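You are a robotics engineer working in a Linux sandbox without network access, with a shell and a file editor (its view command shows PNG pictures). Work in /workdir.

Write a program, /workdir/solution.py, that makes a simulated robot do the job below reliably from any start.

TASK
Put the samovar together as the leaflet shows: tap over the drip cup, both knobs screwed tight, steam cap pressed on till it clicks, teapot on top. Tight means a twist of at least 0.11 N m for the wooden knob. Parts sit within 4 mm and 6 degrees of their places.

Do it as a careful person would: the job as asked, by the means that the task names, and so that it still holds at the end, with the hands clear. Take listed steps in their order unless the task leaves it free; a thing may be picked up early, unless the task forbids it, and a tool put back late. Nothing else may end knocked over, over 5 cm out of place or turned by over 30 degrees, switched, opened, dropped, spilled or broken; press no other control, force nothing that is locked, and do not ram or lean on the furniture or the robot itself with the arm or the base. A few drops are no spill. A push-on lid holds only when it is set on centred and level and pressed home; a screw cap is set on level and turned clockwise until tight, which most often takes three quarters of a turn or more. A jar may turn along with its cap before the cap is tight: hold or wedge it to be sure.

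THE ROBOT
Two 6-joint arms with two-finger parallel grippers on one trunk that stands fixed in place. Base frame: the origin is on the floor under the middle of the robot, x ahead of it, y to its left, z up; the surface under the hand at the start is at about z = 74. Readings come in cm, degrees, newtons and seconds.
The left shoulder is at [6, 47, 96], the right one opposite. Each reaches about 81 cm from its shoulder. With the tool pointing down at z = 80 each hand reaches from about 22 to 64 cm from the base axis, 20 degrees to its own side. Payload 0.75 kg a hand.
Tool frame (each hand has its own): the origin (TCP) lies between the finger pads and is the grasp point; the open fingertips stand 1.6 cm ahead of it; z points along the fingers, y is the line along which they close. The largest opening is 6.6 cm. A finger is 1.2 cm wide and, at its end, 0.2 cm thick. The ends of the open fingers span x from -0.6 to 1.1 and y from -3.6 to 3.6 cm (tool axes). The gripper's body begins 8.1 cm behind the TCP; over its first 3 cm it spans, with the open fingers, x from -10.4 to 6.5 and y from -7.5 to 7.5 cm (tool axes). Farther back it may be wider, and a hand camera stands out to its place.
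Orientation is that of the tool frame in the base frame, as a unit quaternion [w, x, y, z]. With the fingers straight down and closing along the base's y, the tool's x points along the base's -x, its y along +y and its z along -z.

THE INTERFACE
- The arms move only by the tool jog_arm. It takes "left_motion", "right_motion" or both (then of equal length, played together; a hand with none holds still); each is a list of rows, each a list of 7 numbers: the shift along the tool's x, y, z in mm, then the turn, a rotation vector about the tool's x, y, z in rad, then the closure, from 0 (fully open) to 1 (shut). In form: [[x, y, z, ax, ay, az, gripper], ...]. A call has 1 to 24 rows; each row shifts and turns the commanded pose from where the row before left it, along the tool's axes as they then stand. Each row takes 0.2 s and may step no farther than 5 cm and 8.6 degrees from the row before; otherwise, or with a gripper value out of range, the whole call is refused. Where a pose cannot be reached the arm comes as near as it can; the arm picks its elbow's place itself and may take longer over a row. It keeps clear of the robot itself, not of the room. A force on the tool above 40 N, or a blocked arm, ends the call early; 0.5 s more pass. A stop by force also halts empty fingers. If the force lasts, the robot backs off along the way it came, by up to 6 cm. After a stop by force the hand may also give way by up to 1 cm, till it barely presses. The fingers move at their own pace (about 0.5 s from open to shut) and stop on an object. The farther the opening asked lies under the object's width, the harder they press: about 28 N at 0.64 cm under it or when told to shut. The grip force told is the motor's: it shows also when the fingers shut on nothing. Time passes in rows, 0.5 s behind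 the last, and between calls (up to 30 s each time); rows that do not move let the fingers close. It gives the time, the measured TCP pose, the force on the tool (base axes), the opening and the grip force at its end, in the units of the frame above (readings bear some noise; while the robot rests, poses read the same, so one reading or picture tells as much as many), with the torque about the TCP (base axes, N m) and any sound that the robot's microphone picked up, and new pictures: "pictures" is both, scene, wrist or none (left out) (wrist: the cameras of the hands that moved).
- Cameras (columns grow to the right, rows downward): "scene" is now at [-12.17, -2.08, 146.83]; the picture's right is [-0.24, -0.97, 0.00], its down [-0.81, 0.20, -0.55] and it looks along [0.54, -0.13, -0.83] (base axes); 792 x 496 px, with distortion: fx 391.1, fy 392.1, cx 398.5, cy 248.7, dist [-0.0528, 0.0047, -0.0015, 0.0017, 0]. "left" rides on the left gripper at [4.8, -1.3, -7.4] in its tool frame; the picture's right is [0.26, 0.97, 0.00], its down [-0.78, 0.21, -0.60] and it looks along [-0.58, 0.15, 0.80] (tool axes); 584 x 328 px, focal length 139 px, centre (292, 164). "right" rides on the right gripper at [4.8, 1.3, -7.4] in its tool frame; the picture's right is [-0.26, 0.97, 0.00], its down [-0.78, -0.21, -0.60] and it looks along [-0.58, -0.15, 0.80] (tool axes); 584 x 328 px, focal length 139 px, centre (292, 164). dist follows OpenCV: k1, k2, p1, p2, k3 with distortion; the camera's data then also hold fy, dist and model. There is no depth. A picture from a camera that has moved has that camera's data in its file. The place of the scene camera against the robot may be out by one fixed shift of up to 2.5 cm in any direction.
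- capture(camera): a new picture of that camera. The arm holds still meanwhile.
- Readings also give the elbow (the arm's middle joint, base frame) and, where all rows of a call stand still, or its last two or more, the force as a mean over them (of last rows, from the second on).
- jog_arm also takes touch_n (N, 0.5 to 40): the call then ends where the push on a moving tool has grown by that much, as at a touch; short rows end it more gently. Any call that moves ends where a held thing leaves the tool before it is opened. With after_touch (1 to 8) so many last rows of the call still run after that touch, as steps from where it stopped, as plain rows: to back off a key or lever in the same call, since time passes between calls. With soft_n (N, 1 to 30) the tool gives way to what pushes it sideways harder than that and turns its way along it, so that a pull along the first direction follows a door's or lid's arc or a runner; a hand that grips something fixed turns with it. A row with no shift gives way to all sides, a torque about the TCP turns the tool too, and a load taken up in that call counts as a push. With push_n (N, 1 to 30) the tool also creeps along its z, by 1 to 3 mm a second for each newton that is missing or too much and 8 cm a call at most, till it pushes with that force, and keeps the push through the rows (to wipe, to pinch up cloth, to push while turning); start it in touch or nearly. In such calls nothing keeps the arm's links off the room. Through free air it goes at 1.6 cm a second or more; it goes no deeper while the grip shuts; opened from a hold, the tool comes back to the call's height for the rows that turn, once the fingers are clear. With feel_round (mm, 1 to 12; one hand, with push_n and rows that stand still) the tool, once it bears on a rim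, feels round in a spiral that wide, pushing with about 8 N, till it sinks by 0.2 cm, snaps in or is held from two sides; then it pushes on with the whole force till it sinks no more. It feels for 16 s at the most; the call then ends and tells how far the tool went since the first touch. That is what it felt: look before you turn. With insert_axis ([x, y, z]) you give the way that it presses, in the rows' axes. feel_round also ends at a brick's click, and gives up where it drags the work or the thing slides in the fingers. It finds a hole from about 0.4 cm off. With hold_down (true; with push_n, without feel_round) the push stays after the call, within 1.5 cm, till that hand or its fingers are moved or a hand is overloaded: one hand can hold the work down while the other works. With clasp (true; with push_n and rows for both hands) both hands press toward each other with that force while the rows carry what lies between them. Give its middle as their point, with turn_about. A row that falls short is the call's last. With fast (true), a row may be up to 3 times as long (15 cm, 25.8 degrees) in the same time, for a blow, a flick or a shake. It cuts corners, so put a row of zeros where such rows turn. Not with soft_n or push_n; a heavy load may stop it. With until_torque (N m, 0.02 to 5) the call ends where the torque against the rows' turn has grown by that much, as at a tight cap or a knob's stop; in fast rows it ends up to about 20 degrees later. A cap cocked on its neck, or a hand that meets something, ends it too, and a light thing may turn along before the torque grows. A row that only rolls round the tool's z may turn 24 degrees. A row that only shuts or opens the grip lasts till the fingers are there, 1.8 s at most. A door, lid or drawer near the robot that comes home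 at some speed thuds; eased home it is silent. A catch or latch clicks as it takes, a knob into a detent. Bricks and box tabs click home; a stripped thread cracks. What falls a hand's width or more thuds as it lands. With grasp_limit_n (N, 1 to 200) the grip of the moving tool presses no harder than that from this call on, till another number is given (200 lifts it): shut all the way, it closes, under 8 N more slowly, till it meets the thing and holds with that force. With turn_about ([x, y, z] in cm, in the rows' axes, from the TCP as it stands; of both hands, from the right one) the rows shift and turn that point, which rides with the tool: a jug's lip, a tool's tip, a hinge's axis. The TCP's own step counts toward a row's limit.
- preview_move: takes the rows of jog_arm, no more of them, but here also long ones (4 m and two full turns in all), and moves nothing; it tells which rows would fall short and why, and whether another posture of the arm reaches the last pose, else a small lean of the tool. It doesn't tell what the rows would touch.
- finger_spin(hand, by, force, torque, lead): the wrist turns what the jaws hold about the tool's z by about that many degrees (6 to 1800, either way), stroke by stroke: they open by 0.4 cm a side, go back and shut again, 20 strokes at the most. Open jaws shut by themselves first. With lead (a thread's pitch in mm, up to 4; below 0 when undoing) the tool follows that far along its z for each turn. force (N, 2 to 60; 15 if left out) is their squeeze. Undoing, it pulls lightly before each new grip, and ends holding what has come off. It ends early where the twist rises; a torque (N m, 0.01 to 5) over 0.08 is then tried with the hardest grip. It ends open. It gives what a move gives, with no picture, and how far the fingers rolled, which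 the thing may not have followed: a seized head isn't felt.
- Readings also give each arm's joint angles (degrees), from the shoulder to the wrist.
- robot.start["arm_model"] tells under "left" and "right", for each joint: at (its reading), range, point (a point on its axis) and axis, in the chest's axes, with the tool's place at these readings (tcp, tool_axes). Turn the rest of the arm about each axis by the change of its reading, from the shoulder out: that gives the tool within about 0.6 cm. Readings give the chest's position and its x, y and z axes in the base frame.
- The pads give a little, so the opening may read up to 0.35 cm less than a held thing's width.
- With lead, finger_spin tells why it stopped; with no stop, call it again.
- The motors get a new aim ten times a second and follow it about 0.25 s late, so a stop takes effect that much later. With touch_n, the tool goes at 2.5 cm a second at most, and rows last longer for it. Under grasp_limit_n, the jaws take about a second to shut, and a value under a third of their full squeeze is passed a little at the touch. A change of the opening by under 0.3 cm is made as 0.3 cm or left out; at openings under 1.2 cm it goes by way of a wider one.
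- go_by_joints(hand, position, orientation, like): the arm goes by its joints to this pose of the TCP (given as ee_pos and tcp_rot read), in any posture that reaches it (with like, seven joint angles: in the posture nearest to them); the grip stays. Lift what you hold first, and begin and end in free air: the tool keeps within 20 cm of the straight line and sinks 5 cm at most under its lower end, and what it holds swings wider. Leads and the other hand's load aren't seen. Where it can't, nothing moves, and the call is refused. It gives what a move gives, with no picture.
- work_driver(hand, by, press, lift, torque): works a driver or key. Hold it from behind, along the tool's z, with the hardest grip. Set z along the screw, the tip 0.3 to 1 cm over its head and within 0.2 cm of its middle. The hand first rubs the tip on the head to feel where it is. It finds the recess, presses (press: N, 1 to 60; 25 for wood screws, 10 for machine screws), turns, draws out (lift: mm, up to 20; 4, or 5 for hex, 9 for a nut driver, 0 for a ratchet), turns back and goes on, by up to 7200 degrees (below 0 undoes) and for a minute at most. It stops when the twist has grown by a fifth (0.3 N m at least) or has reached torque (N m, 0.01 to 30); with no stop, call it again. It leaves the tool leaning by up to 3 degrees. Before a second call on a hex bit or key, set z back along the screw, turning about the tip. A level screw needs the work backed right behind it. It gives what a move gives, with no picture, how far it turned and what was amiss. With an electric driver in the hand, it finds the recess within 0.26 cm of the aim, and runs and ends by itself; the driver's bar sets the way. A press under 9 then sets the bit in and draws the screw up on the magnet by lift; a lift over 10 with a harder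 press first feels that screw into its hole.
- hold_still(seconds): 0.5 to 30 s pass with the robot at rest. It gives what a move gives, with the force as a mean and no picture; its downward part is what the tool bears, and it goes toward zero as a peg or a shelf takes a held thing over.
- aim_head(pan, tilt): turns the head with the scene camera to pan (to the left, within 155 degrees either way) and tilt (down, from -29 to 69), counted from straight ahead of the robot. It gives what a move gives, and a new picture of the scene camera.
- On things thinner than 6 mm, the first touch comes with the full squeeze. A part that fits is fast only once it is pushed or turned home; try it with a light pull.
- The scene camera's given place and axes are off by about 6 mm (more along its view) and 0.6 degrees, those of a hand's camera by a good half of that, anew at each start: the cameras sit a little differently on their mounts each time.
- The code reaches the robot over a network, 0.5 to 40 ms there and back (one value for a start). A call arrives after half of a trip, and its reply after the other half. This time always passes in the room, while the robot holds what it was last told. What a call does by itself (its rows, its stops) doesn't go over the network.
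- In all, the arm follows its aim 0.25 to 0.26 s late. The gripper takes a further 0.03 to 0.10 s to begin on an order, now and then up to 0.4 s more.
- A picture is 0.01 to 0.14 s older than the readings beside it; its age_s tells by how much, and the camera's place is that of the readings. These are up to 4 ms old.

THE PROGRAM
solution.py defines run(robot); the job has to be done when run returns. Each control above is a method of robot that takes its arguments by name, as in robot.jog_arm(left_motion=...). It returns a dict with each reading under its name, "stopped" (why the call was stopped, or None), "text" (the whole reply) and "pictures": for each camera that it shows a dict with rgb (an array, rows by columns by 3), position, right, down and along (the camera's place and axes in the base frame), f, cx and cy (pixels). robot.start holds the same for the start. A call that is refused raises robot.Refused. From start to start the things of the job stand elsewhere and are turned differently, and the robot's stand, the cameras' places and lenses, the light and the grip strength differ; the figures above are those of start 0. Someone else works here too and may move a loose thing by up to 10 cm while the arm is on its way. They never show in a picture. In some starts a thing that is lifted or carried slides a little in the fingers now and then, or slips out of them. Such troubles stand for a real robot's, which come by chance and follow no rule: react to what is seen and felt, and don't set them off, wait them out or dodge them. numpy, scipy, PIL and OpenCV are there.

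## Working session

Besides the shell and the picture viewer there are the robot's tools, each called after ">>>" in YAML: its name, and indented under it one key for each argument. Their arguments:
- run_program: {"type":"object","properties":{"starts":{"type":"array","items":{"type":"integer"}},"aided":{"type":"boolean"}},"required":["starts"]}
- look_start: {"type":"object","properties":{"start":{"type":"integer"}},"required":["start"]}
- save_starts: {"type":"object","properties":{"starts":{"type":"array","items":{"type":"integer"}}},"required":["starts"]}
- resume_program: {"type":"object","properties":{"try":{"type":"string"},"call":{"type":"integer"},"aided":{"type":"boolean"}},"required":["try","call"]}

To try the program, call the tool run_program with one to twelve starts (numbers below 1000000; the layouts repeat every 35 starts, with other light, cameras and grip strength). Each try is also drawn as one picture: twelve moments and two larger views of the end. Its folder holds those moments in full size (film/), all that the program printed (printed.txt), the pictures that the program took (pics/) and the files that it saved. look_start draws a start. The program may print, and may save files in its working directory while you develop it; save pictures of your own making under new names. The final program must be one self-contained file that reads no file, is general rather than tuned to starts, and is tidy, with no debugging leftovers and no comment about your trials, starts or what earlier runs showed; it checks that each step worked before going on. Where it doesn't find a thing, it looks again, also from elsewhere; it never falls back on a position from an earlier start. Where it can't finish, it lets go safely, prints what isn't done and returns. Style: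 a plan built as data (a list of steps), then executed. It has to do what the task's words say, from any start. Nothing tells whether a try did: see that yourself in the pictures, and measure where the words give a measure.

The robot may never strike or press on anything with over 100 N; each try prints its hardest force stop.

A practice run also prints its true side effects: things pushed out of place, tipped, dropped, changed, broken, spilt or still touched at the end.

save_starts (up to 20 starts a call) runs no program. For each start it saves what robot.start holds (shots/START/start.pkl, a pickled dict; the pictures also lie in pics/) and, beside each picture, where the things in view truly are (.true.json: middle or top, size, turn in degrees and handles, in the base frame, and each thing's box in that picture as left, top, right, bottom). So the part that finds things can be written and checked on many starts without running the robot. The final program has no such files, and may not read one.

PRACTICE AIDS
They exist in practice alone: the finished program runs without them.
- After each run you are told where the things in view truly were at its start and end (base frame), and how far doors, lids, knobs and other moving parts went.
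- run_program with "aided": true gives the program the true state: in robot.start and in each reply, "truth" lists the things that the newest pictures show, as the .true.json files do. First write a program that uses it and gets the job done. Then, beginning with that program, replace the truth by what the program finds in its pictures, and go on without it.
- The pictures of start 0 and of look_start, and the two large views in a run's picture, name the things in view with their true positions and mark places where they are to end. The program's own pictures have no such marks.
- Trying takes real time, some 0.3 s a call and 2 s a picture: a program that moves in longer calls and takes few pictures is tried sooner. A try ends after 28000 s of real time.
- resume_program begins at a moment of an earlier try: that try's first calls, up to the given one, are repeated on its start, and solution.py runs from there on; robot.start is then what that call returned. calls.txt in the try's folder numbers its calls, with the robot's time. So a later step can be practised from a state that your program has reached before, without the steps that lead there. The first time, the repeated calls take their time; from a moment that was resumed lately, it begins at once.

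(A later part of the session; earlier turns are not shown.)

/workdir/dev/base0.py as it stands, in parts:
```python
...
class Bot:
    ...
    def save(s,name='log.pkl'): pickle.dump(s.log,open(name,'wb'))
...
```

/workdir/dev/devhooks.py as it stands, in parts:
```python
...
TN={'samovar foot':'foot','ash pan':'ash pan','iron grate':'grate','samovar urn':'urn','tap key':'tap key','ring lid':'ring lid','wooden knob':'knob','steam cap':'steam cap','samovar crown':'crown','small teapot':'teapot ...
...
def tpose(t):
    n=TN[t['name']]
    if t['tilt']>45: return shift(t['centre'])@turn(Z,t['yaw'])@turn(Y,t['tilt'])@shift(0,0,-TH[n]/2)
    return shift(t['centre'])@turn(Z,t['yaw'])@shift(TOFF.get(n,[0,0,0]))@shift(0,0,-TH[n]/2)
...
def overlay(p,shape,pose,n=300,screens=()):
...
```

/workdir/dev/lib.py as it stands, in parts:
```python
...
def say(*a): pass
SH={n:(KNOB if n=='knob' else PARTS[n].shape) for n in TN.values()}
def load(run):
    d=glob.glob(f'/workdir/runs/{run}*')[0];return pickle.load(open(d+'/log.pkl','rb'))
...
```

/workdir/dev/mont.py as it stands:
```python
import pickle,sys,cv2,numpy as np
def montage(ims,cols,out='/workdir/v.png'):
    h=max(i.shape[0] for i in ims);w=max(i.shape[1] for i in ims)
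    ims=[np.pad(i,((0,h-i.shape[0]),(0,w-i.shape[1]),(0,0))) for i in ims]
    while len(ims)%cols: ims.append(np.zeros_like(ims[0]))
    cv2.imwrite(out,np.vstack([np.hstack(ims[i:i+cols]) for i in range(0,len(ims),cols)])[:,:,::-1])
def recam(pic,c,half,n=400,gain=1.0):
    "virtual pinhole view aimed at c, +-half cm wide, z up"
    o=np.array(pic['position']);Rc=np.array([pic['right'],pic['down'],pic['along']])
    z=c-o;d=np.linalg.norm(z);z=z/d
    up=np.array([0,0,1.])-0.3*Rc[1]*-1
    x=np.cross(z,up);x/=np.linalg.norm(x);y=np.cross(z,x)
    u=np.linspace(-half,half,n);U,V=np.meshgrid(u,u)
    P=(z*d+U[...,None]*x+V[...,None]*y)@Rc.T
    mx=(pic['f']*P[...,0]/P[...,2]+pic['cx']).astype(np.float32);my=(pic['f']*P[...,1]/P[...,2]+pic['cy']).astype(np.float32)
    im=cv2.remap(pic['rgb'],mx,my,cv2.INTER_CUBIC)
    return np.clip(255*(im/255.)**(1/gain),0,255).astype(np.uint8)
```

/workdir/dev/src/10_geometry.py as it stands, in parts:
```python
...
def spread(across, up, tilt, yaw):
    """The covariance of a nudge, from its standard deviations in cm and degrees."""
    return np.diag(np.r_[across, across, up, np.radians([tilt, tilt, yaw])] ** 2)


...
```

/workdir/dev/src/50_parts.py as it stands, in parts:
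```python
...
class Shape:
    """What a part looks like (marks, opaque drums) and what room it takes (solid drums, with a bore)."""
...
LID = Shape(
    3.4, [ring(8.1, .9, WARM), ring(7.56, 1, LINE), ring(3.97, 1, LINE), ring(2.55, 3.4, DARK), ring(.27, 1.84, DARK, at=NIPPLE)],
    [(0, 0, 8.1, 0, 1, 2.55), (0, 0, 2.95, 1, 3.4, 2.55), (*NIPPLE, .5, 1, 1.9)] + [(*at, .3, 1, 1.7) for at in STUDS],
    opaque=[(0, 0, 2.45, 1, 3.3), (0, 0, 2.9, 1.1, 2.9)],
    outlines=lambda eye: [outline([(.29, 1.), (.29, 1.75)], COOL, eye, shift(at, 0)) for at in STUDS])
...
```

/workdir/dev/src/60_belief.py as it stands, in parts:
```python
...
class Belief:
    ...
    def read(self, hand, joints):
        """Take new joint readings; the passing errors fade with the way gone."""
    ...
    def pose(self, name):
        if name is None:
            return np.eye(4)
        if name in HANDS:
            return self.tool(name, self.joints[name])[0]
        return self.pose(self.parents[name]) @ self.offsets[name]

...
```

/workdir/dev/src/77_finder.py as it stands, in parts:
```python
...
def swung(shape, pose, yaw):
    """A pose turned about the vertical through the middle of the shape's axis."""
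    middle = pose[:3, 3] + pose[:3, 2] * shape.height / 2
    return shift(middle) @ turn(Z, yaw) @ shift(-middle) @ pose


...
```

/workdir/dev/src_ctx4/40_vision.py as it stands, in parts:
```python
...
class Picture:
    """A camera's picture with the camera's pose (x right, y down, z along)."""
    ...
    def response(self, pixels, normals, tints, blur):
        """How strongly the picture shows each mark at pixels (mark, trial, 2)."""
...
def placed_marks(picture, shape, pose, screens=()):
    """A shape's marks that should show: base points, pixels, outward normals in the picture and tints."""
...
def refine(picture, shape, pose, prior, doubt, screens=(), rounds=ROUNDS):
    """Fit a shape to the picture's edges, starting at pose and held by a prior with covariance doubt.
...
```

```bash
cd /workdir/dev; cat src/85_planner.py
```

```text
# ---------------------------------------------------------------- planner
# A hold is a hand with one of a part's grips. Costs tell how awkward a hold is; inf where it can't be had.

Leg = namedtuple('Leg', 'cost hand grips grip goal final')
NO_LEG = Leg(np.inf, *[None] * 5)
RELAY_COST = 4.
RELAY_WEIGHTS = {'urn': 3, 'tap key': 2, 'ring lid': 1.5}
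MOST_TORQUE = 11.2  # N m with which the shoulder still lifts
BORNE_IN_SLIDING = 4.5  # N
STUD_REACH, EASY_REACH = 54., 61.
PLACES = np.random.default_rng(0).uniform((22, -56, -180), (60, 56, 180), (1800, 3))


def reach_costs(hand, tools, rise, opening, load):
    """For an arm that comes straight down to each tool pose."""
    balls, tilts = hand_balls(opening), np.degrees(np.arccos(np.clip(-tools[..., 2, 2], -1, 1)))
    handy = (abs(tools[..., 2, 1]) < .14) & (tilts < 60)
    handy[handy] = (tools[handy][:, 2, :3] @ balls[:, :3].T - balls[:, 3]).min(1, initial=0) + tools[handy][:, 2, 3] > TABLE + .05
    joints = solve(hand, np.array([tools[handy], raised(tools[handy], rise)]))
    slack = leeway(joints).min(0)
    costs = np.full(tilts.shape, np.inf)
    costs[handy] = (np.where(slack > 3, 2.5 * np.exp(-slack / 7), np.inf) + .5 * (tilts[handy] / 40) ** 2
                    + .2 * (joints[0, :, 3] / 45) ** 2)
    if load > BORNE_IN_SLIDING:
        excess = torques(hand, joints[0], load)[:, 1] - MOST_TORQUE
        costs[handy] += np.where(excess < 0, 3 * np.exp(excess / .4), np.inf)
    return costs


def room_costs(hand, tools, rise, opening, things):
    """For the open hand that comes straight down to each tool pose among things."""
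    joints = solve(hand, np.array([raised(tools, height) for height in np.linspace(0, rise, 3)]))
    points, radii = arm_balls(hand, joints, hand_balls(opening))
    gaps = clearance(points, radii, things, False, 2.5).min(0)
    return np.where((gaps > .1) & (clearance(points[0], radii, []) > .05), 3 * np.exp(-gaps / .6), np.inf)


def holds(name):
    return [(hand, grips, tool) for hand in HANDS for grips in PARTS[name].grips for tool in grips.tools]


def holding_costs(name, poses, things=None, rise=0., most_load=np.inf):
    """The costs by the part's pose, its turn and the hold. Without things, only the reach counts."""
    turned, tables = poses[:, None] @ turn(Z, PARTS[name].turns), []
    for hand, grips in itertools.product(HANDS, PARTS[name].grips):
        tools, height = turned[:, :, None] @ grips.tools, max(rise, grips.rise)
        costs = reach_costs(hand, tools, height, grips.opening, min(grips.load, most_load))
        if things is not None and np.isfinite(costs).any():
            costs[np.isfinite(costs)] += room_costs(hand, tools[np.isfinite(costs)], height, grips.opening, things)
        tables.append(costs)
    return np.concatenate(tables, -1)


def seating_costs(name, seat, things):
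    costs = holding_costs(name, seat[None], things, STEPS[name].depth + 2.5)[0]
    if STEPS[name].finish == 'screw':
        costs[:, [tool[2, 2] > -.999 for _, _, tool in holds(name)]] = np.inf
    return costs


def cheapest_route(stops, ends):
    """The cost, the first hold and the rows of the cheapest way on from row 0.

    For each place, stops holds the costs by hold, and ends the cost of going from there straight to the seat.
    """
    worth = ends
    for _ in range(3):
        arrivals = stops + RELAY_COST + worth[:, None]
        departures = stops + arrivals[1:].min(0)
        worth = np.minimum(ends, departures.min(1))
    rows = [0]
    while worth[rows[-1]] < ends[rows[-1]]:
        rows.append(1 + arrivals[1:, departures[rows[-1]].argmin()].argmin())
    return worth[0], departures[0].argmin(), rows


def make_leg(name, cost, hold, picks, puts, goal, final):
    """The leg with this hold, turned as suits best at its two ends."""
    hand, grips, tool = holds(name)[hold]
    first, last = (PARTS[name].turns[costs[:, hold].argmin()] for costs in (picks, puts))
    return Leg(cost, hand, grips, turn(Z, first) @ tool, goal @ turn(Z, last - first), final)


def slid(start, end, shares):
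    step = between(start, end) * [1, 1, 0, 0, 0, 1]
    return np.array([nudge(start, step * share) for share in shares])


def gaps_to(name, poses, things, enough=4.):
    """How near a part would come to things in each of these poses."""
    balls = shape_balls(PARTS[name].shape)
    return clearance(apply(poses, balls[:, :3]), balls[:, 3], things, False, enough)


def stacked(name, site):
    """Where a part ends if the foot stands at site."""
    step = STEPS[name]
    return site if step.onto is None else stacked(step.onto, site) @ shift(step.seat)


class Planner(Rig):
    """Chooses where the samovar is built, and how each part gets there."""

    def __init__(self, robot):
        super().__init__(robot)
        self.site, self.done = None, []

    def loose(self):
        return [name for name in STEPS if name not in self.done]

    def seat(self, name):
        """Where a part is to end, reckoned from what is in place under it."""
        step = STEPS[name]
        if step.onto is None:
            return self.site
        return (self.belief.pose(step.onto) if step.onto in self.done else self.seat(step.onto)) @ shift(step.seat)

    def table_margins(self, points):
        """How far inside the table's edges, and ahead of the platform, each set of points lies."""
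        sides = unit(np.roll(self.table, -1, 0) - self.table)
        inward = np.c_[-sides[:, 1], sides[:, 0]]
        margins = (points[..., :2] @ inward.T - (self.table * inward).sum(1)).min(-1)
        return np.minimum(margins, points[..., 0] - PLATFORM_FRONT).min(-1)

    def standing_costs(self, name, poses):
        """A part's base has to be on the table, and the rest of it had better be over it."""
        points = shape_balls(PARTS[name].shape)[:, :3]
        whole = apply(poses, points)
        firm = (self.table_margins(whole[..., points[:, 1] > -6.5, :]) > 1) & (whole[..., 0].min(-1) > PLATFORM_FRONT + 1)
        return np.where(firm, .4 * np.maximum(-self.table_margins(whole), 0), np.inf)

    def sliding_costs(self, name, goals, room):
        """What it takes to slide a part to each goal and to clear so much room round it."""
        paths = np.array([slid(self.belief.pose(name), goal, np.linspace(.1, 1, 8)) for goal in goals])
        costs = self.standing_costs(name, paths[:, 2:]).max(1)
        for other, (shape, pose) in zip(self.known, self.things()):
            if other != name:
                swept = gaps_to(name, paths, [(shape, pose)]).min(1) < 1.5
                covered = norm(goals[:, :2, 3] - pose[:2, 3], axis=1) < room + shape.radius
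                weight = RELAY_WEIGHTS.get(other, 1) if other in self.loose() else 20
                costs += RELAY_COST * weight * (swept | covered & (other not in ('ash pan', 'grate', 'urn', 'leaflet'))) * (shape is not KNOB)
        return costs

    def building_cost(self, site, picks):
        """What it takes to bring all parts onto a foot at this site."""
        cost, things = 0, self.things(STEPS) + [(FOOT, site)]
        for name in list(STEPS)[1:]:
            puts = seating_costs(name, stacked(name, site), things).min(0)
            own_side = np.repeat(np.isfinite(picks[name]).reshape(2, -1).any(1), len(puts) // 2)
            relay = RELAY_COST * (RELAY_WEIGHTS.get(name, 1) + ~own_side * (.8 if 'knob' in name else .2)) + min(picks[name].min(), 5)
            cost += (np.minimum(picks[name], relay) + puts).min()
            things = things + [(PARTS[name].shape, stacked(name, site))]
            if np.isinf(cost):
                break
        return cost

    def pair_knobs(self, site):
        """Give each knob the stud on its side."""
        knobs = [step.part for step in PLAN if step.finish == 'screw' and step.part in self.loose()]
        sides = np.array([(self.belief.pose(name)[1, 3], stacked(name, site)[1, 3]) for name in knobs])
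        if len(knobs) == 2 and np.diff(sides, axis=0).prod() < 0:
            self.belief.swap(*knobs)

    def choose_site(self):
        """Choose the place for the foot at which all can be done with the least ado. False: it stands there."""
        start = self.belief.pose('foot')
        grid = np.array(list(itertools.product(np.arange(27, 52.), np.arange(-24, 25., 2), range(-165, 166, 15))))
        sites = np.vstack([start[None], placed_at(grid + [0, 0, heading(start[:3, 0])], UPRIGHT)])
        shoulders = np.array([SHOULDERS[hand][:2] for hand in HANDS])
        reaches = norm(apply(sites, np.c_[STUDS + [SOCKET], [0] * 3])[..., None, :2] - shoulders, axis=-1).min(-1)
        effort = np.r_[0, 5 + norm(grid[:, :2] - start[:2, 3], axis=1) / 10 + abs(grid[:, 2]) / 9]
        effort += np.exp((reaches - STUD_REACH - [0, 0, 4]) / .7).sum(1)
        guess = self.standing_costs('foot', sites)
        for name in list(STEPS)[1:]:
            shoulder = shoulders[norm(shoulders - self.belief.pose(name)[:2, 3], axis=1).argmin()]
            excess = norm(sites[:, :2, 3] - shoulder, axis=1) - EASY_REACH + 4 * (name == 'urn')
            guess += np.clip(excess / 2, 0, RELAY_COST) * RELAY_WEIGHTS.get(name, 1)
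        best = np.union1d(np.argsort(effort + guess)[:400], 0)
        guess[best] -= self.standing_costs('foot', sites[best]).clip(0, 99)
        effort[best] += self.sliding_costs('foot', sites[best], 13)
        self.pair_knobs(start)
        picks = {name: holding_costs(name, self.belief.pose(name)[None], self.things(STEPS))[0].min(0) for name in STEPS}
        costs = {}
        for k in [0, *best[np.argsort((effort + guess)[best])][:60]]:
            if len(costs) < 14 or np.isinf(min(costs.values())):
                costs[k] = effort[k] + self.building_cost(sites[k], picks)
        if np.isinf(min(costs.values())):
            raise Trouble('no place on the table is fit to build on')
        self.site = sites[min(costs, key=costs.get)]
        self.pair_knobs(self.site)
        return min(costs, key=costs.get) > 0

    def lifting_place(self, name):
        """A place nearby from which a heavy part can be lifted; None if it can be where it stands."""
        if PARTS[name].grips[0].load <= BORNE_IN_SLIDING:
            return None
        start = self.belief.pose(name)
        steps = np.array([(0, 0, 0)] + list(itertools.product(range(-12, 1, 2), range(-8, 9, 2), [0])))
        goals = np.array([shift(step) @ start for step in steps])
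        costs = holding_costs(name, goals).min((1, 2))
        costs[1:] += 2 + norm(steps[1:], axis=1) / 10 + self.sliding_costs(name, goals[1:], -np.inf)
        return goals[costs.argmin()] if costs.argmin() else None

    def spots(self, name):
        """Free places on the table for a part, standing upright or as it rests now, and what speaks against each."""
        pose = self.belief.pose(name)
        poses = placed_at(PLACES, UPRIGHT)
        if lean(pose) > 30:
            poses[::3] = placed_at(PLACES[::3], shift(-pose[:2, 3], 0) @ pose)
        margins = self.table_margins(apply(poses, shape_balls(PARTS[name].shape)[:, :3]))
        gaps = np.minimum(gaps_to(name, poses, self.things([name]), 8), margins)
        costs = 2 * np.exp(-gaps / 3) + norm(poses[:, :3, 3] - pose[:3, 3], axis=1) / 150
        return poses[gaps > 2][:400], costs[gaps > 2][:400]

    def next_leg(self, name, without=(), keep_clear=()):
        """The first leg of the cheapest way to a part's seat.

        The last leg is planned for the time when the part's turn comes, and starts outside keep_clear.
        """
        earlier = list(itertools.takewhile(lambda other: other != name, self.loose()))
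        built = [(PARTS[other].shape, self.seat(other)) for other in earlier]
        now, then = self.things([name, *without]), self.things([name, *without, *earlier]) + built
        puts = seating_costs(name, self.seat(name), self.things(self.loose()) + built if earlier else now)

        def last_legs(poses, costs):
            gaps = gaps_to(name, poses, built + list(keep_clear))
            return (costs.min(1) + puts.min(0)).min(1) + np.where(gaps > 1.2, 3 * np.exp((1.2 - gaps) / .7), np.inf)

        start = self.belief.pose(name)[None]
        picks = holding_costs(name, start, then)
        direct = last_legs(start, picks)[0]
        last = make_leg(name, direct, (picks[0].min(0) + puts.min(0)).argmin(), picks[0], puts, self.seat(name), True)
        if direct < RELAY_COST + puts.min() + 2 or np.isinf(puts.min()):
            return last if np.isfinite(direct) else NO_LEG
        spots, drawbacks = self.spots(name)
        spots, drawbacks = np.vstack([start, spots]), np.r_[0, drawbacks]
        stops = holding_costs(name, spots) + drawbacks[:, None, None] / 2
        ends, unsure, rows = last_legs(spots, stops), set(range(len(spots))), [0]
        while unsure & set(rows):
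            for row in unsure & set(rows):
                stops[row] = holding_costs(name, spots[row, None], now)[0] + drawbacks[row] / 2
                ends[row] = last_legs(spots[row, None], holding_costs(name, spots[row, None], then) + drawbacks[row] / 2)[0]
                unsure.remove(row)
            cost, hold, rows = cheapest_route(stops.min(1), ends)
        if len(rows) > 1:
            return make_leg(name, cost, hold, stops[0], stops[rows[1]], spots[rows[1]], False)
        return last if np.isfinite(direct) else NO_LEG

    def slide_leg(self, name, goal, without=()):
        """The leg that slides a part as far toward a goal as one grip allows."""
        start, around = self.belief.pose(name), self.things([name, *without])
        for share in (1, .7, .5, .3):
            path = slid(start, goal, np.linspace(0, share, 5))
            worst = holding_costs(name, path, around, most_load=BORNE_IN_SLIDING).max(0)
            if worst.min() < 6:
                break
        return make_leg(name, worst.min(), worst.argmin(), worst, worst, path[-1], share == 1)

    def blocker(self, name, plan):
        """A loose part that has to go before plan(without) finds a leg for this one, if there is any."""
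        here = self.belief.pose(name)[:3, 3]
        others = sorted(set(self.loose()) - {name, 'foot'},
                        key=lambda other: norm(self.belief.pose(other)[:3, 3] - here) - PARTS[other].shape.radius)
        for count, other in enumerate(others[:4], 1):
            if np.isfinite(plan(others[:count]).cost):
                return other
        return None
```

```bash
cd /workdir/dev; cat src/90_hands.py src/95_job.py; echo ------; cat devhooks.py; echo ------; cat aided.py; echo -----; cat e8.py; cat build.sh show.sh
```

```text
# ---------------------------------------------------------------- handling

POKES = np.array([(0, 0)] * 2 + [turn(Z, angle)[:2, 0] * .27 for angle in (0, 180, 60, 240, 120, 300)]
                 + [turn(Z, angle)[:2, 0] * .48 for angle in range(30, 390, 60)])
ON_TABLE = spread(50, .03, .2, 500)
RESTING_ARM = Shape(50, [], [(0, 0, 17, 0, 50)])


class Worker(Planner):
    """Picks parts up, carries them and sets them down, looking before each touch."""

    held = None

    def go(self, hand, joints):
        """Bring an arm to these readings on a clear path, with the other arm parked."""
        other = HANDS[hand == 'left']
        if abs(self.arms[other].joints - PARKED[other]).max() > 5:
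            self.go_alone(other, PARKED[other])
        self.go_alone(hand, joints, [(RESTING_ARM, shift(20, SHOULDERS[other][1], 100))])

    def go_alone(self, hand, joints, extra=()):
        arm, balls = self.arms[hand], hand_balls(self.reply[hand + '_width'])
        held = [self.held] if self.held and self.belief.parents[self.held] == hand else []
        for name in held:
            own = shape_balls(PARTS[name].shape)
            balls = np.vstack([balls, np.c_[apply(self.belief.offsets[name], own[:, :3]), own[:, 3]]])
        errors = self.belief.flaws[hand][LASTING]
        path = find_path(hand, arm.joints + errors, joints + errors, balls, self.things(held) + list(extra))
        if path is None:
            raise Trouble(f'no clear path for the {hand} arm')
        arm.travel(np.array(path[1:]) - errors)

    def check(self, hand, name):
        """Look, and insist that a part is where it was believed."""
        seen = self.look(hand)
        if not seen.get(name):
            raise Trouble(f'the {name} is not where it was')

    def grasp(self, name, leg):
        arm, grips, belief = self.arms[leg.hand], leg.grips, self.belief

        def tool(height=0.):
            return raised(belief.pose(name) @ leg.grip, height)

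        arm.set_fingers(grips.opening)
        self.go(leg.hand, belief.readings_for(leg.hand, tool(grips.rise + 1)))
        self.check(leg.hand, name)
        arm.glide(tool(grips.rise - 2))
        self.check(leg.hand, name)
        arm.settle(tool(grips.rise - 2), PAD, across=.13, up=.3)
        arm.glide(tool(.1))
        arm.settle(tool(), PAD, across=.15, tries=6)
        say('  pick', name, leg.hand, 'miss', between(arm.tool, tool()), arm.joints)  #dev
        arm.bear(0)
        width = arm.set_fingers(0)
        say('  width', width)  #dev
        if not -.6 < width - grips.width < 1:
            raise Trouble(f'the fingers missed the {name}')
        self.held = name
        belief.hang(name, leg.hand)
        belief.loosen(name, spread(.15, .1, 1.5, 1.5))

    def drag(self, name, leg):
        """Slide a part on what it stands on, bearing some of its weight."""
        self.grasp(name, leg)
        arm, belief = self.arms[leg.hand], self.belief
        arm.bear(min(leg.grips.load, BORNE_IN_SLIDING))
        for share in (0, .8, .5):
            behind = (arm.aim - arm.aims_for(arm.joints)) * [1, 0, 0, 1, 0, 1] * share
            step = between(belief.pose(name), leg.goal)
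            count = int(max(norm(step[:2]), 15 * abs(step[5])) / .6) + 2
            poses = slid(belief.pose(name), leg.goal, np.arange(1, count + 1) / count) @ inv(belief.offsets[name])
            for piece in np.array_split(poses, count // 12 + 1):
                arm.send(arm.aims_for(np.array([belief.readings_for(leg.hand, pose) for pose in piece])) + behind)
                say('  drag', between(leg.goal, belief.pose(name)) * [1, 1, 1, 57, 57, 57], self.reply[leg.hand + '_width'], true_gap(self, name))  #dev
        belief.loosen(name, spread(.3, .2, 1, 4))
        self.let_go(name, leg, None)
        self.check(leg.hand, name)

    def lift(self, name, leg):
        arm = self.arms[leg.hand]
        lifted = raised(arm.tool, 3)
        self.belief.loads[leg.hand] = leg.grips.load
        arm.bear(leg.grips.load)
        for _ in range(3):
            if arm.tool[2, 3] < lifted[2, 3] - .7:
                arm.glide(lifted)
        point = apply(self.belief.pose(name) @ leg.grip, PAD[None])[0]
        self.belief.gauge(name, leg.hand, point, arm.tool[:3, 1], (arm.tool[:3, 3] - point) @ arm.tool[:3, 1], .04)
        self.look(leg.hand)
        say('  in hand', between(inv(leg.grip), self.belief.offsets[name]) * [1, 1, 1, 57, 57, 57], true_gap(self, name))  #dev

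    def lower(self, hand, name, goal, depth):
        """Lower the held part till it is nearly in a seat that is depth deep, trying round about if it lands on the rim."""
        arm, belief = self.arms[hand], self.belief

        def tool(height, aside=(0, 0)):
            return shift(aside, height) @ goal() @ inv(belief.offsets[name])

        def above():
            return belief.pose(name)[2, 3] - goal()[2, 3]

        def poke(aside, with_look):
            if with_look:
                arm.glide(tool(depth + 1))
                belief.loosen(name, spread(.03, .03, .3, .3))
                self.look(hand)
            hover = arm.before_dip(tool(depth, aside), .5)
            arm.glide(hover)
            good = arm.settle(hover, belief.offsets[name][:3, 3], across=.07 if depth else .3, up=.2)
            if depth:
                arm.dip(above() - depth + .5)
            say('  poke', aside, good, between(goal(), belief.pose(name)) * [1, 1, 1, 57, 57, 57], true_gap(self, name))  #dev

        if not depth:
            return poke((0, 0), True)
        margin = min(.33, .55 * depth)
        if depth < .5:
            poke(.6 * unit(goal()[:2, 3] - belief.pose(STEPS[name].onto)[:2, 3]), True)
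            belief.gauge(name, STEPS[name].onto, belief.pose(name)[:3, 3], Z, depth - above(), .02)
            rim = arm.tool[2, 3] - depth
        for count, aside in enumerate(POKES):
            poke(aside, count % 3 == 0)
            if above() < depth - margin:
                break
        else:
            raise Trouble(f'the {name} does not go in')
        for _ in range(int(2.5 * depth)):
            if above() > .85:
                arm.glide(tool(max(above() - .7, .5), aside), free=False)
        if above() > 1:
            raise Trouble(f'the {name} sticks')

    def let_go(self, name, leg, onto):
        arm, belief = self.arms[leg.hand], self.belief
        self.held = None
        belief.hang(name, onto)
        belief.loosen(name, spread(.2, .15, 2, 1))
        if onto is None:
            belief.pin(name, None, leg.goal, ON_TABLE)
        belief.loads[leg.hand] = 0
        arm.bear(0)
        arm.set_fingers(min(self.reply[leg.hand + '_width'] + 1.1, leg.grips.opening))
        say('  opened', between(belief.pose(name) @ leg.grip, arm.tool) * [1, 1, 1, 57, 57, 57], true_gap(self, name))  #dev
        arm.glide(raised(arm.tool, leg.grips.rise), pace=.5, free=False)

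    def carry(self, name, leg):
        """Take a part along one leg of its way."""
        arm, belief = self.arms[leg.hand], self.belief
        step = STEPS[name] if leg.final else Step(name, None, None, 0., 'rest')
        place = inv(belief.pose(step.onto)) @ leg.goal

        def goal():
            return belief.pose(step.onto) @ place

        if step.onto and PARTS[name].shape.radius > 6:
            self.go(leg.hand, belief.readings_for(leg.hand, raised(goal() @ leg.grip, step.depth + 1)))
            self.look(leg.hand)
        self.grasp(name, leg)
        self.lift(name, leg)
        self.go(leg.hand, belief.readings_for(leg.hand, raised(goal() @ inv(belief.offsets[name]), step.depth + 2.5)))
        belief.loosen(name, spread(.1, .1, 1, 1))
        self.look(leg.hand)
        self.lower(leg.hand, name, goal, step.depth)
        if step.finish != 'screw':
            arm.dip(belief.pose(name)[2, 3] - goal()[2, 3] + (-.35 if step.finish == 'drop' else .25))
        say('  down', between(goal(), belief.pose(name)) * [1, 1, 1, 57, 57, 57], true_gap(self, name))  #dev
        if step.finish in ('screw', 'press'):
            globals()[step.finish](self, name, leg, goal)
        self.let_go(name, leg, step.onto)
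        self.look(leg.hand)
        say('  placed', name, between(goal(), belief.pose(name)) * [1, 1, 1, 57, 57, 57], true_gap(self, name))  #dev
        if leg.final and PARTS[name].turns == ANY_TURN:
            belief.offsets[name] = belief.offsets[name] @ turn(Z, -heading(belief.offsets[name][:3, 0]))
# ---------------------------------------------------------------- the job

ELBOW_ROOM = Shape(20, [], [(0, 0, 13, 0, 20)])


class Builder(Worker):
    """Carries out the steps of the plan."""

    def unblock(self, name, plan, keep_clear, depth):
        """Move aside a part that leaves plan no room for this one. False: there is none."""
        other = self.blocker(name, plan) if depth < 2 else None
        if other:
            self.stage(other, keep_clear + [(ELBOW_ROOM, shift(self.belief.pose(name)[:2, 3], TABLE))], depth + 1)
        return bool(other)

    def stage(self, name, keep_clear, depth=0, insist=True):
        """Move a part till it can be taken straight to its seat when its turn comes; returns that last leg."""
        def plan(without=()):
            return self.next_leg(name, without, keep_clear)

        for _ in range(6):
            leg = plan()
            if np.isfinite(leg.cost): say('LEG', name, leg.hand, f'cost {leg.cost:.1f}', leg.final, self.belief.pose(name)[:3, 3], '->', leg.goal[:3, 3], f'yaw {heading(leg.goal[:3, 0]):.0f} lean {lean(leg.goal):.0f} tilt {180 - lean(leg.goal @ leg.grip):.0f}')  #dev
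            if leg.final or np.isinf(leg.cost) and not insist:
                return leg
            if np.isfinite(leg.cost):
                self.carry(name, leg)
            elif self.lifting_place(name) is not None:
                self.slide(name, self.lifting_place(name), keep_clear, depth)
            elif not self.unblock(name, plan, keep_clear, depth):
                break
        raise Trouble(f'no way leads the {name} to its seat')

    def stage_all(self, name, path, keep_clear):
        """Clear a part's path, and make sure that it will put no other part out of reach."""
        for other in self.loose():
            pose = self.belief.pose(other)
            if other not in (name, 'foot'):
                in_the_way = gaps_to(name, path, [(PARTS[other].shape, pose)]).min() < 1.2
                self.stage(other, keep_clear, insist=in_the_way or name != 'foot')

    def slide(self, name, goal, keep_clear=(), depth=0):
        def plan(without=()):
            return self.slide_leg(name, goal, without)

        path = slid(self.belief.pose(name), goal, np.linspace(0, 1, 16))
        keep_clear = list(keep_clear) + [(PARTS[name].shape, pose) for pose in path]
        if depth == 0:
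            self.stage_all(name, path, keep_clear)
        for _ in range(4):
            leg = plan()
            if np.isfinite(leg.cost):
                say('SLIDE', name, leg.hand, f'cost {leg.cost:.1f}', leg.final, self.belief.pose(name)[:3, 3], f'yaw {heading(self.belief.pose(name)[:3, 0]):.0f} ->', leg.goal[:3, 3], f'yaw {heading(leg.goal[:3, 0]):.0f} tilt {180 - lean(leg.goal @ leg.grip):.0f}')  #dev
                return self.drag(name, leg)
            if not self.unblock(name, plan, keep_clear, depth):
                break
        raise Trouble(f'no room to take hold of the {name}')

    def set_up(self, name):
        """Slide the foot till it stands where both hands can build on it."""
        for _ in range(7):
            if not self.choose_site():
                return
            self.slide(name, self.site)
        raise Trouble(f'the {name} does not follow')

    def bring(self, name):
        if name == 'urn':
            self.stage_all(name, self.seat(name)[None], [])
        self.carry(name, self.stage(name, []))

    def do(self, step):
        if step.finish == 'slide':
            self.set_up(step.part)
        else:
            self.bring(step.part)
        self.done.append(step.part)
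------
import pickle,sys,traceback
np.set_printoptions(precision=2,suppress=True,linewidth=200)
LOG=[];VIEWS=[];TRUTH={}
TN={'samovar foot':'foot','ash pan':'ash pan','iron grate':'grate','samovar urn':'urn','tap key':'tap key','ring lid':'ring lid','wooden knob':'knob','steam cap':'steam cap','samovar crown':'crown','small teapot':'teapot','small teapot lid':'teapot lid','key block':'key block'}
TOFF={'foot':[0,5.9,0],'urn':[0,3.8,0],'teapot':[-.1,0,0]}
TH={'foot':6.2,'ash pan':2,'grate':2.8,'urn':17.8,'tap key':6.3,'ring lid':3.4,'knob':3.6,'steam cap':2.1,'crown':4.5,'teapot':7.9,'teapot lid':3.3,'key block':2.2}
def say(*a):
    with open('say.txt','a') as f: print(f'[{len(LOG)}]',*a,file=f)
def tpose(t):
    n=TN[t['name']]
    if t['tilt']>45: return shift(t['centre'])@turn(Z,t['yaw'])@turn(Y,t['tilt'])@shift(0,0,-TH[n]/2)
    return shift(t['centre'])@turn(Z,t['yaw'])@shift(TOFF.get(n,[0,0,0]))@shift(0,0,-TH[n]/2)
def record(rig,control,arguments):
    r=rig.reply;LOG.append((control,arguments if control!='jog_arm' else None,{**{k:v for k,v in r.items() if k!='arm_model'},'aims':{h:a.aim for h,a in getattr(rig,'arms',{}).items()}}))
    if r['stopped']: say('STOPPED',control,r['stopped'])
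    for l in r['text'].split('\n'):
        if 'sound' in l or 'hear' in l or 'microphone' in l: say('SOUND',l)
def record_shot(rig,shot):
    rig.reply={**rig.reply,**shot};record(rig,'capture',None)
def true_of(rig,name):
    n='knob' if 'knob' in name else name
    c=[t for t in rig.reply.get('truth',[]) if TN.get(t['name'])==n]
    if c: return min(c,key=lambda t:norm(tpose(t)[:3,3]-rig.belief.pose(name)[:3,3]))
def overlay(p,shape,pose,n=300,screens=()):
    half=max(shape.radius,shape.height/2)*1.15+.8
    c=pose[:3,3]+pose[:3,2]*shape.height*.6;o=p.pose[:3,3]
    z=unit(c-o);d=norm(c-o);x=unit(np.cross(p.pose[:3,1],z));y=np.cross(z,x)
    u=np.linspace(-half,half,n);U,V=np.meshgrid(u,u)
    im=cv2.remap(p.rgb,p.project(c+U[...,None]*x+V[...,None]*y).astype(np.float32),None,cv2.INTER_CUBIC)
    im=np.clip(255*(np.maximum(im,0)/255)**.75,0,255).astype(np.uint8)
    P,px,nr,ti=placed_marks(p,shape,pose,screens)
    if len(P):
        off,pl=edge_offsets(p,px,nr,ti,1.5,.7)
        for Q,a,b in zip(P-o,off,pl):
            uv=(np.array([Q@x,Q@y])/(Q@z)*d/half+1)*(n-1)/2
            cv2.circle(im,tuple(np.rint(np.clip(uv,-999,999)*4).astype(int)),5,(0,0,255) if b>.3 and abs(a)<.7 else (255,0,0),-1,cv2.LINE_AA,2)
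    return im
def trace_spot(rig,picture,camera,name,shape,screens,pose,step,share,seen,count,surprise,good):
    t=true_of(rig,name) if name not in HANDS else None
    d=norm(pose[:3,3]-picture.pose[:3,3])
    say('    spot',name.ljust(11),'ok ' if good else 'BAD',f'd{d:.0f} sh{share:.2f} n{seen}/{count} sur{surprise:.1f}',step[:3],np.degrees(step[3:]).round(1),'' if t is None else f"true-fit {tpose(t)[:3,3]-pose[:3,3]} yaw {wrap(t['yaw']-heading(pose[:3,0])):.0f} tilt {t['tilt']}")
    VIEWS.append((len(LOG),name,camera,picture.pose.copy(),pose.copy(),[(n,rig.belief.pose(n)) for n in rig.known if n!=name],good,share))
def dump():
    pickle.dump((LOG,VIEWS),open('log.pkl','wb'))
def true_gap(w,name):
    t=true_of(w,name)
    if not t: return ''
    return f"TRUE z {t['foot_top_z']} c {t['centre']} tilt {t['tilt']} yaw {t['yaw']} belief-err {w.belief.pose(name)[:3,3]-tpose(t)[:3,3]}"
------
def aided_survey(w):
    for h in HANDS:
        w.calibrate(h,w.robot.start['pictures'][h]);w.arms[h].jump(PARKED[h])
    w.call('aim_head',pan=0,tilt=50);k=0
    for t in w.reply['truth']:
        n=TN.get(t['name'])
        if n=='knob': n=('first knob','second knob')[k];k+=1
        if n:
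            w.belief.enter(n,tpose(t),spread(.4,.03,.2,.1 if PARTS[n].turns==ANY_TURN and t['tilt']<45 else 3));w.known.append(n)
        elif t['name']=='leaflet':
            w.fixtures.append((Shape(27,[],[(x,0,9.6,0,27) for x in np.arange(-14,15,4)]),shift(t['centre'][:2],74)@turn(Z,t['yaw'])))
    x=w.belief.pose('key block')[0,3]-11 if 'key block' in w.known else 25
    w.table=np.array([[x,-62],[90,-62],[90,62],[x,62]],float)
def run(robot):
    w=Builder(robot)
    try: experiment(w)
    except Exception as e:
        say(traceback.format_exc());print('ERR',repr(e))
    dump()
-----
def brief(r): return [l for l in r['text'].split('\n') if not l.startswith(('left_','right_','chest','head','time'))]
def tyaw(w,name):
    t=true_of(w,name);l=true_of(w,'ring lid');return f"knob {t['centre']} y{t['yaw']} t{t['tilt']} lid {l['centre']} y{l['yaw']} t{l['tilt']}" if t and l else ''
def screw(w,name,leg,goal):
    h=leg.hand;a=w.arms[h];a.bear(-2);total=0;top=.3 if name=='first knob' else .9
    for stroke in range(6):
        hit=False
        while a.aim[5]<160 and not hit:
            d=20 if total<450 else 8
            r=a.send(np.array([a.aim+np.eye(6)[5]*d]*3));total+=d
            tq=r[h+'_wrist_torque'][2];hit=abs(tq)>top or 'crack' in r['text']
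            say('  TURN',total,f'lag {a.aim[5]-a.joints[5]:.2f}',r[h+'_wrist_torque'],r[h+'_contact_force'],r[h+'_width'],a.tool[:3,3],tyaw(w,name),brief(r))
        if hit: break
        a.set_fingers(3.3)
        n=int((a.aim[5]+160)/22)+1
        r=a.send(np.linspace(a.aim,np.r_[a.aim[:5],-160],n+1)[1:]);say('  BACK',r[h+'_wrist_torque'],a.tool[:3,3],tyaw(w,name))
        a.set_fingers(0);say('  SHUT',w.reply[h+'_wrist_torque'],a.tool[:3,3],tyaw(w,name))
    w.belief.loosen('ring lid',spread(.1,.02,.2,3))
    w.belief.enter(name,inv(a.tool)@goal(),spread(.05,.1,.5,.1),h)
def press(w,name,leg,goal):
    a=w.arms[leg.hand];q=a.joints.copy()
    for f in (3,6,9,12,15,18,22,26,30):
        a.bear(-f,q);r=w.reply
        say('PRESS',f,brief(r),between(goal(),w.belief.pose(name))*[1,1,1,57,57,57],r[leg.hand+'_contact_force'],true_gap(w,name))
        if 'click' in r['text']: break
    a.bear(0,q)
def experiment(w):
    aided_survey(w)
    for st in PLAN:
        say('STEP',st.part)
        for k in range(3):
            try: w.do(st);break
            except Trouble as e:
                say('TROUBLE',e)
                if 'not where' not in str(e): raise
                n=str(e)[4:-20];t=true_of(w,n);w.belief.enter(n,tpose(t),spread(.4,.03,.2,3))
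#!/bin/bash
# dev build: all modules + hooks + optional experiment file
cd /workdir/dev
{ for f in src/*.py; do cat $f; echo; echo; done; cat devhooks.py; [ -n "$1" ] && cat "$@"; } > /workdir/solution.py
python3 -c "import ast;ast.parse(open('/workdir/solution.py').read())"
#!/bin/bash
# show.sh [run glob] [grep -v pattern] : condensed log of the latest (or given) run
d=$(ls -d /workdir/runs/${1:-}* | tail -1); echo $d
grep -v -E "${2:-spot|inch}" $d/say.txt | grep -v -E '^ +(~|\^)' | cut -c1-${3:-150}
```

```bash
cd /workdir/dev; d=$(ls -d ../runs/021*); echo $d; head -3 $d/calls.txt; wc -l $d/calls.txt; cat > tb.py <<'E'
import sys,re,glob
d=sorted(glob.glob('/workdir/runs/'+sys.argv[1]+'*'))[-1]
T={}
for l in open(d+'/calls.txt'):
    m=re.match(r'\s*(\d+)\D.*?([\d.]+) s',l)
    if m: T[int(m.group(1))]=float(m.group(2))
for l in open(d+'/say.txt'):
    m=re.match(r'\[(\d+)\] +(STEP|LEG|SLIDE|pick|in hand|down|placed|TROUBLE)(.{0,22})',l)
    if m: print(m.group(1),T.get(int(m.group(1))),m.group(2),m.group(3) if m.group(2).isupper() else '',end='\n' if m.group(2)=='placed' else ' | ')
E
python3 tb.py 021; cat f4.py; cat lib.py; cat e9.py
```

```text
../runs/021_start2
1 1.8 s go_by_joints
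2 3.4 s go_by_joints
3 4.6 s aim_head
1081 ../runs/021_start2/calls.txt
3 4.6 STEP  foot | 3 4.6 LEG  first knob right cost | 13 24.5 pick  | 18 29.9 in hand  | 32 56.0 down  | 36 61.9 placed 
36 61.9 LEG  foot right cost 1.7 T | 46 83.6 pick  | 58 103.2 STEP  ash pan | 58 103.2 LEG  ash pan right cost 1. | 68 123.6 pick  | 73 129.0 in hand  | 95 156.2 down  | 99 161.7 placed 
99 161.7 STEP  grate | 99 161.7 LEG  grate right cost 0.8  | 106 174.2 pick  | 111 179.6 in hand  | 138 212.8 down  | 142 218.5 placed 
142 218.5 STEP  urn | 142 218.5 LEG  second knob left cost | 152 240.8 pick  | 157 246.0 in hand  | 169 263.7 down  | 173 269.2 placed 
173 269.2 LEG  urn left cost 1.5 Tru | 183 288.7 pick  | 188 294.1 in hand  | 208 319.8 down  | 212 325.6 placed 
212 325.6 STEP  tap key | 212 325.6 LEG  tap key left cost 1.8 | 219 336.0 pick  | 224 341.4 in hand  | 244 364.3 down  | 248 370.0 placed 
248 370.0 STEP  ring lid | 248 370.0 LEG  ring lid right cost 1 | 263 400.6 pick  | 268 405.9 in hand  | 301 444.0 down  | 305 449.4 placed 
305 449.4 STEP  first knob | 305 449.4 LEG  first knob right cost | 315 467.3 pick  | 320 472.5 in hand  | 331 490.2 down  | 335 495.5 placed 
335 495.5 LEG  first knob right cost | 343 507.8 pick  | 348 513.0 in hand  | 379 551.9 down  | 573 790.4 placed 
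573 790.4 STEP  second knob | 573 790.4 LEG  second knob left cost | 582 812.5 pick  | 587 817.6 in hand  | 598 834.6 down  | 602 840.1 placed 
602 840.1 LEG  second knob left cost | 615 864.7 pick  | 620 869.9 in hand  | 675 932.2 down  | 879 1182.7 placed 
879 1182.7 STEP  steam cap | 879 1182.7 LEG  steam cap right cost  | 892 1209.2 pick  | 897 1214.4 in hand  | 920 1245.9 down  | 934 1263.8 placed 
934 1263.8 STEP  crown | 934 1263.8 LEG  crown right cost 0.6  | 944 1280.3 pick  | 949 1285.7 in hand  | 983 1326.1 down  | 987 1331.2 placed 
987 1331.2 STEP  teapot | 987 1331.2 LEG  teapot right cost 1.4 | 993 1343.0 TROUBLE  the teapot is not whe | 993 1343.0 LEG  teapot right cost 1.4 | 1005 1362.7 pick  | 1010 1367.8 in hand  | 1038 1401.7 down  | 1042 1407.0 placed 
1042 1407.0 STEP  teapot lid | 1042 1407.0 LEG  teapot lid right cost | 1052 1424.1 pick  | 1057 1429.2 in hand  | 1077 1456.5 down  | 1081 1461.8 placed 
exec(open('lib.py').read())
import time
def judge(name,pose,T):
    n='knob' if 'knob' in name else name
    c=[tpose(t) for t in T if TN.get(t['name'])==n]
    if not c: return None
    mid=lambda g:g[:3,3]+g[:3,2]*SH[n].height/2
    g=min(c,key=lambda g:norm(mid(g)-mid(pose)));k=2 if lean(g)>45 else 0;per=360 if k else 360/len(PARTS[name].turns)
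    dy=(heading(pose[:3,k])-heading(g[:3,k])+per/2)%per-per/2 if per>15 else 0
    return mid(pose)[:2]-mid(g)[:2],dy,abs(lean(pose)-lean(g))
def test(p,T,label,lim=1.):
    t0=time.time();hide_platform(p)
    M=tones(p);o=[];im=p.rgb.astype(np.uint8).copy()
    for name,part in PARTS.items():
        if name=='leaflet':
            pose=locate_leaflet(p,M);m=9 if pose is not None else -1
        else: m,pose=locate(p,M,part,(50,0),66)
        if m>lim:
            for h in hulls(p,part.shape,pose): cv2.polylines(im,[h],True,(255,0,0))
            cover(p,part.shape,pose)
        if name=='leaflet': continue
        j=pose is not None and judge(name,pose,T)
        bad=not j or norm(j[0])>3.5 or j[2]>20
        o.append(f"{name[-4:]}{m:.2f}"+('!' if bad and m>lim else '-' if bad else '?' if m<=lim else '')+(f"y{j[1]:.0f}" if not bad and abs(j[1])>12 and name!='ring lid' else ''))
    print(label,*o,f'{time.time()-t0:.0f}s',flush=True);return im
if __name__=='__main__':
    ims=[]
    for n in [int(a) for a in sys.argv[1:]] or (35,40,43,49,53,54,59,64,66,67):
        L,V=load(f'022_start{n}');r=L[2][2];ims.append(test(Picture(r['pictures']['scene']),r['truth'],n,.85)[90:400,50:750])
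    from PIL import Image
    ims+=[ims[0]*0]*(len(ims)%2);Image.fromarray(np.vstack([np.hstack(ims[i:i+2]) for i in range(0,len(ims),2)])).save('/workdir/v.png')
import glob,sys
for f in sorted(glob.glob('/workdir/dev/src/*.py'))+['/workdir/dev/devhooks.py']: exec(compile(open(f).read(),f,'exec'))
from mont import montage
def say(*a): pass
SH={n:(KNOB if n=='knob' else PARTS[n].shape) for n in TN.values()}
def load(run):
    d=glob.glob(f'/workdir/runs/{run}*')[0];return pickle.load(open(d+'/log.pkl','rb'))
def mask(p,tool,w):
    for hull, side in itertools.product(FINGER_HULLS, (1, -1)):
        c=apply(tool,(np.array(hull)+Y*w/2)*[1,side,1]);cv2.fillConvexPoly(p.free,cv2.convexHull(np.clip(p.project(c),-3e3,3e3).astype(np.int32)),0)
    p.free=cv2.erode(p.free,np.ones((5,5)));p.free[285:]=0
def truecam(r,h,P0,mount,skip=()):
    p=Picture(r['pictures'][h],P0.copy());mask(p,P0@inv(mount),r[h+'_width'])
    A=[(SH[TN[t['name']]],tpose(t),t) for t in r['truth'] if t['name'] in TN]
    T=[(s,g) for s,g,t in A if t['tilt'] in (0,92) and norm(g[:3,3]-P0[:3,3])<60 and TN[t['name']] not in skip]
    def marks():
        L=[placed_marks(p,s,g,[(a,b) for a,b,_ in A if b is not g]) for s,g in T];return [np.concatenate(x) for x in zip(*L)]
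    if not T or len(marks()[0])<60: return None
    for reach,blur in ((9,2.5),(7,2.),(5,1.5),(4,1.5),(3,1.),(2,.7),(1.5,.7),(1.5,.7)):
        P,px,nr,ti=marks();off,pl=edge_offsets(p,px,nr,ti,reach,blur);J=-pixel_slopes(p,P,nr,p.pose[:3,3]);e=off*.4
        for _ in range(5):
            w=pl/(1+(e/(.3*reach))**2)**2;H=J.T*w@J+np.diag([1,1,1,300,300,300]);d=np.linalg.solve(H,J.T*w@off);e=off-J@d
        p.pose=nudge(p.pose,d)
    return p.pose,(pl*np.exp(-(e/.8)**2)).mean(),len(P),H
def mounts(LOGV,start):
    r=pickle.load(open(f'/workdir/shots/{start%35}/start.pkl','rb'))
    M={}
    for i,name,camera,cp,pose,_,_,_ in LOGV:
        if name in HANDS: M[name]=inv(pose)@cp
    return M
def experiment(w):
    aided_survey(w)
    for h,s in (('left',1),('right',-1)):
        for x,y,z in ((33,18,99),(44,36,101)):
            q=solve(h,shift(x,s*y,z)@DOWN);w.arms[h].jump(q);w.picture(h)
        w.arms[h].jump(PARKED[h])
```

```bash
cd /workdir/dev; cat > g1.py <<'E'
exec(open('lib.py').read())
W=pickle.load(open('wrist.pkl','rb'))
DOTS=Shape(3.4,[LID.edges[-1]],LID.solid,LID.opaque,LID.outlines)
def votes(p,shape,pose,yaws,screens):
    out=[]
    for yaw in yaws:
        _,px,nr,ti=placed_marks(p,shape,swung(shape,pose,yaw),screens)
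        if len(px)==0: out.append(0);continue
        r=p.response(px[:,None],nr,ti,.7)[:,0]
        out.append((np.tanh(r/15)-.25).sum())
    return np.array(out)
ims=[]
for w in W:
    p=Picture({'rgb':w['rgb'],'f':w['focal'][0],'cx':w['centre'][0],'cy':w['centre'][1]},w['pose']);p.free=w['free']
    A=[(SH[TN[t['name']]],tpose(t)) for t in w['truth'] if t['name'] in TN]
    for s,g in A:
        if s is LID:
            sc=[a for a in A if a[0] is not LID]
            d=norm(g[:3,3]-p.pose[:3,3])
            g,_,sh,n=refine(p,LID,g,g,spread(.5,.1,1,.1),sc)
            if n<200: continue
            yaws=np.arange(-180,180,2.);v=votes(p,DOTS,g,yaws,sc);near=abs(yaws)<7
            print(w['n'],w['h'],f'd{d:.0f} sh{sh:.2f} true {v[near].max():.1f}@{yaws[near][v[near].argmax()]:.0f} other {v[~near].max():.1f}@{yaws[~near][v[~near].argmax()]:.0f}')
            ims.append(overlay(p,DOTS,g,200,sc))
from PIL import Image
ims=ims[:18];Image.fromarray(np.vstack([np.hstack(ims[i:i+6]) for i in range(0,len(ims)-5,6)])).save('/workdir/v.png')
E
python3 g1.py
```

```text
Traceback (most recent call last):
  File "/workdir/dev/g1.py", line 14, in <module>
    p=Picture({'rgb':w['rgb'],'f':w['focal'][0],'cx':w['centre'][0],'cy':w['centre'][1]},w['pose']);p.free=w['free']
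                     ~^^^^^^^
TypeError: tuple indices must be integers or slices, not str
```

View /workdir/v.png

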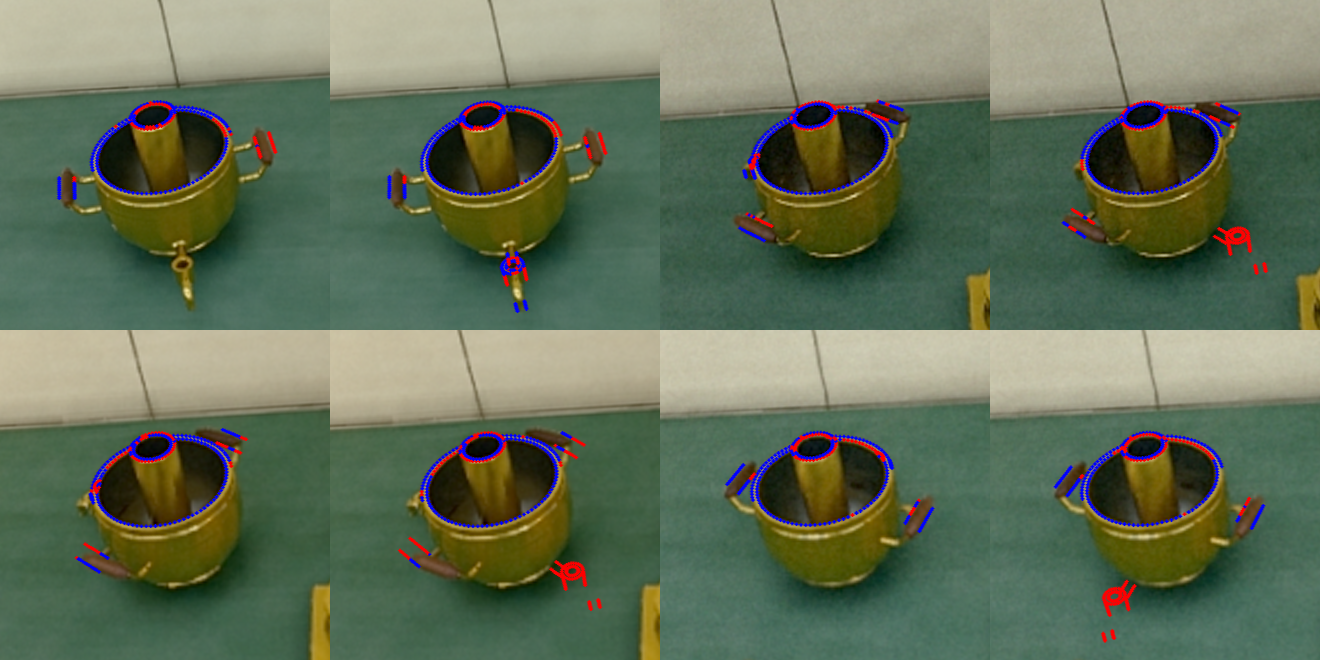

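```bash
cd /workdir/dev; sed -i "s/^for w in W:/for w in W:\n    w=dict(zip('n,h,rgb,pose,free,focal,centre,truth,q'.split(','),w))/" g1.py; python3 g1.py
```

```text
35 right d39 sh0.66 true 46.2@0 other 30.3@-180
35 right d36 sh0.79 true 49.7@0 other 36.3@-180
40 right d42 sh0.73 true 50.2@0 other 31.2@-180
43 right d50 sh0.47 true 2.6@0 other 8.5@-180
49 right d44 sh0.80 true 52.2@0 other 34.7@-180
53 right d41 sh0.62 true 38.0@0 other 29.0@-180
53 right d38 sh0.79 true 25.8@-2 other 22.5@178
54 left d57 sh0.81 true 31.8@0 other 13.9@-178
54 right d44 sh0.54 true 23.8@0 other 20.0@-180
59 left d48 sh0.91 true 32.3@0 other 15.7@-180
59 right d37 sh0.78 true 36.3@0 other 31.3@-180
59 right d40 sh0.87 true 49.5@0 other 32.2@-180
64 left d51 sh0.64 true 39.7@0 other 22.6@-180
64 right d34 sh0.66 true 50.0@0 other 31.8@-180
64 right d37 sh0.82 true 38.9@0 other 35.7@-180
66 left d53 sh0.78 true 37.7@0 other 19.9@-180
66 right d46 sh0.78 true 52.1@0 other 34.5@-180
67 right d45 sh0.43 true 11.5@0 other 11.1@-180
67 right d37 sh0.52 true 31.8@0 other 28.2@-180
```

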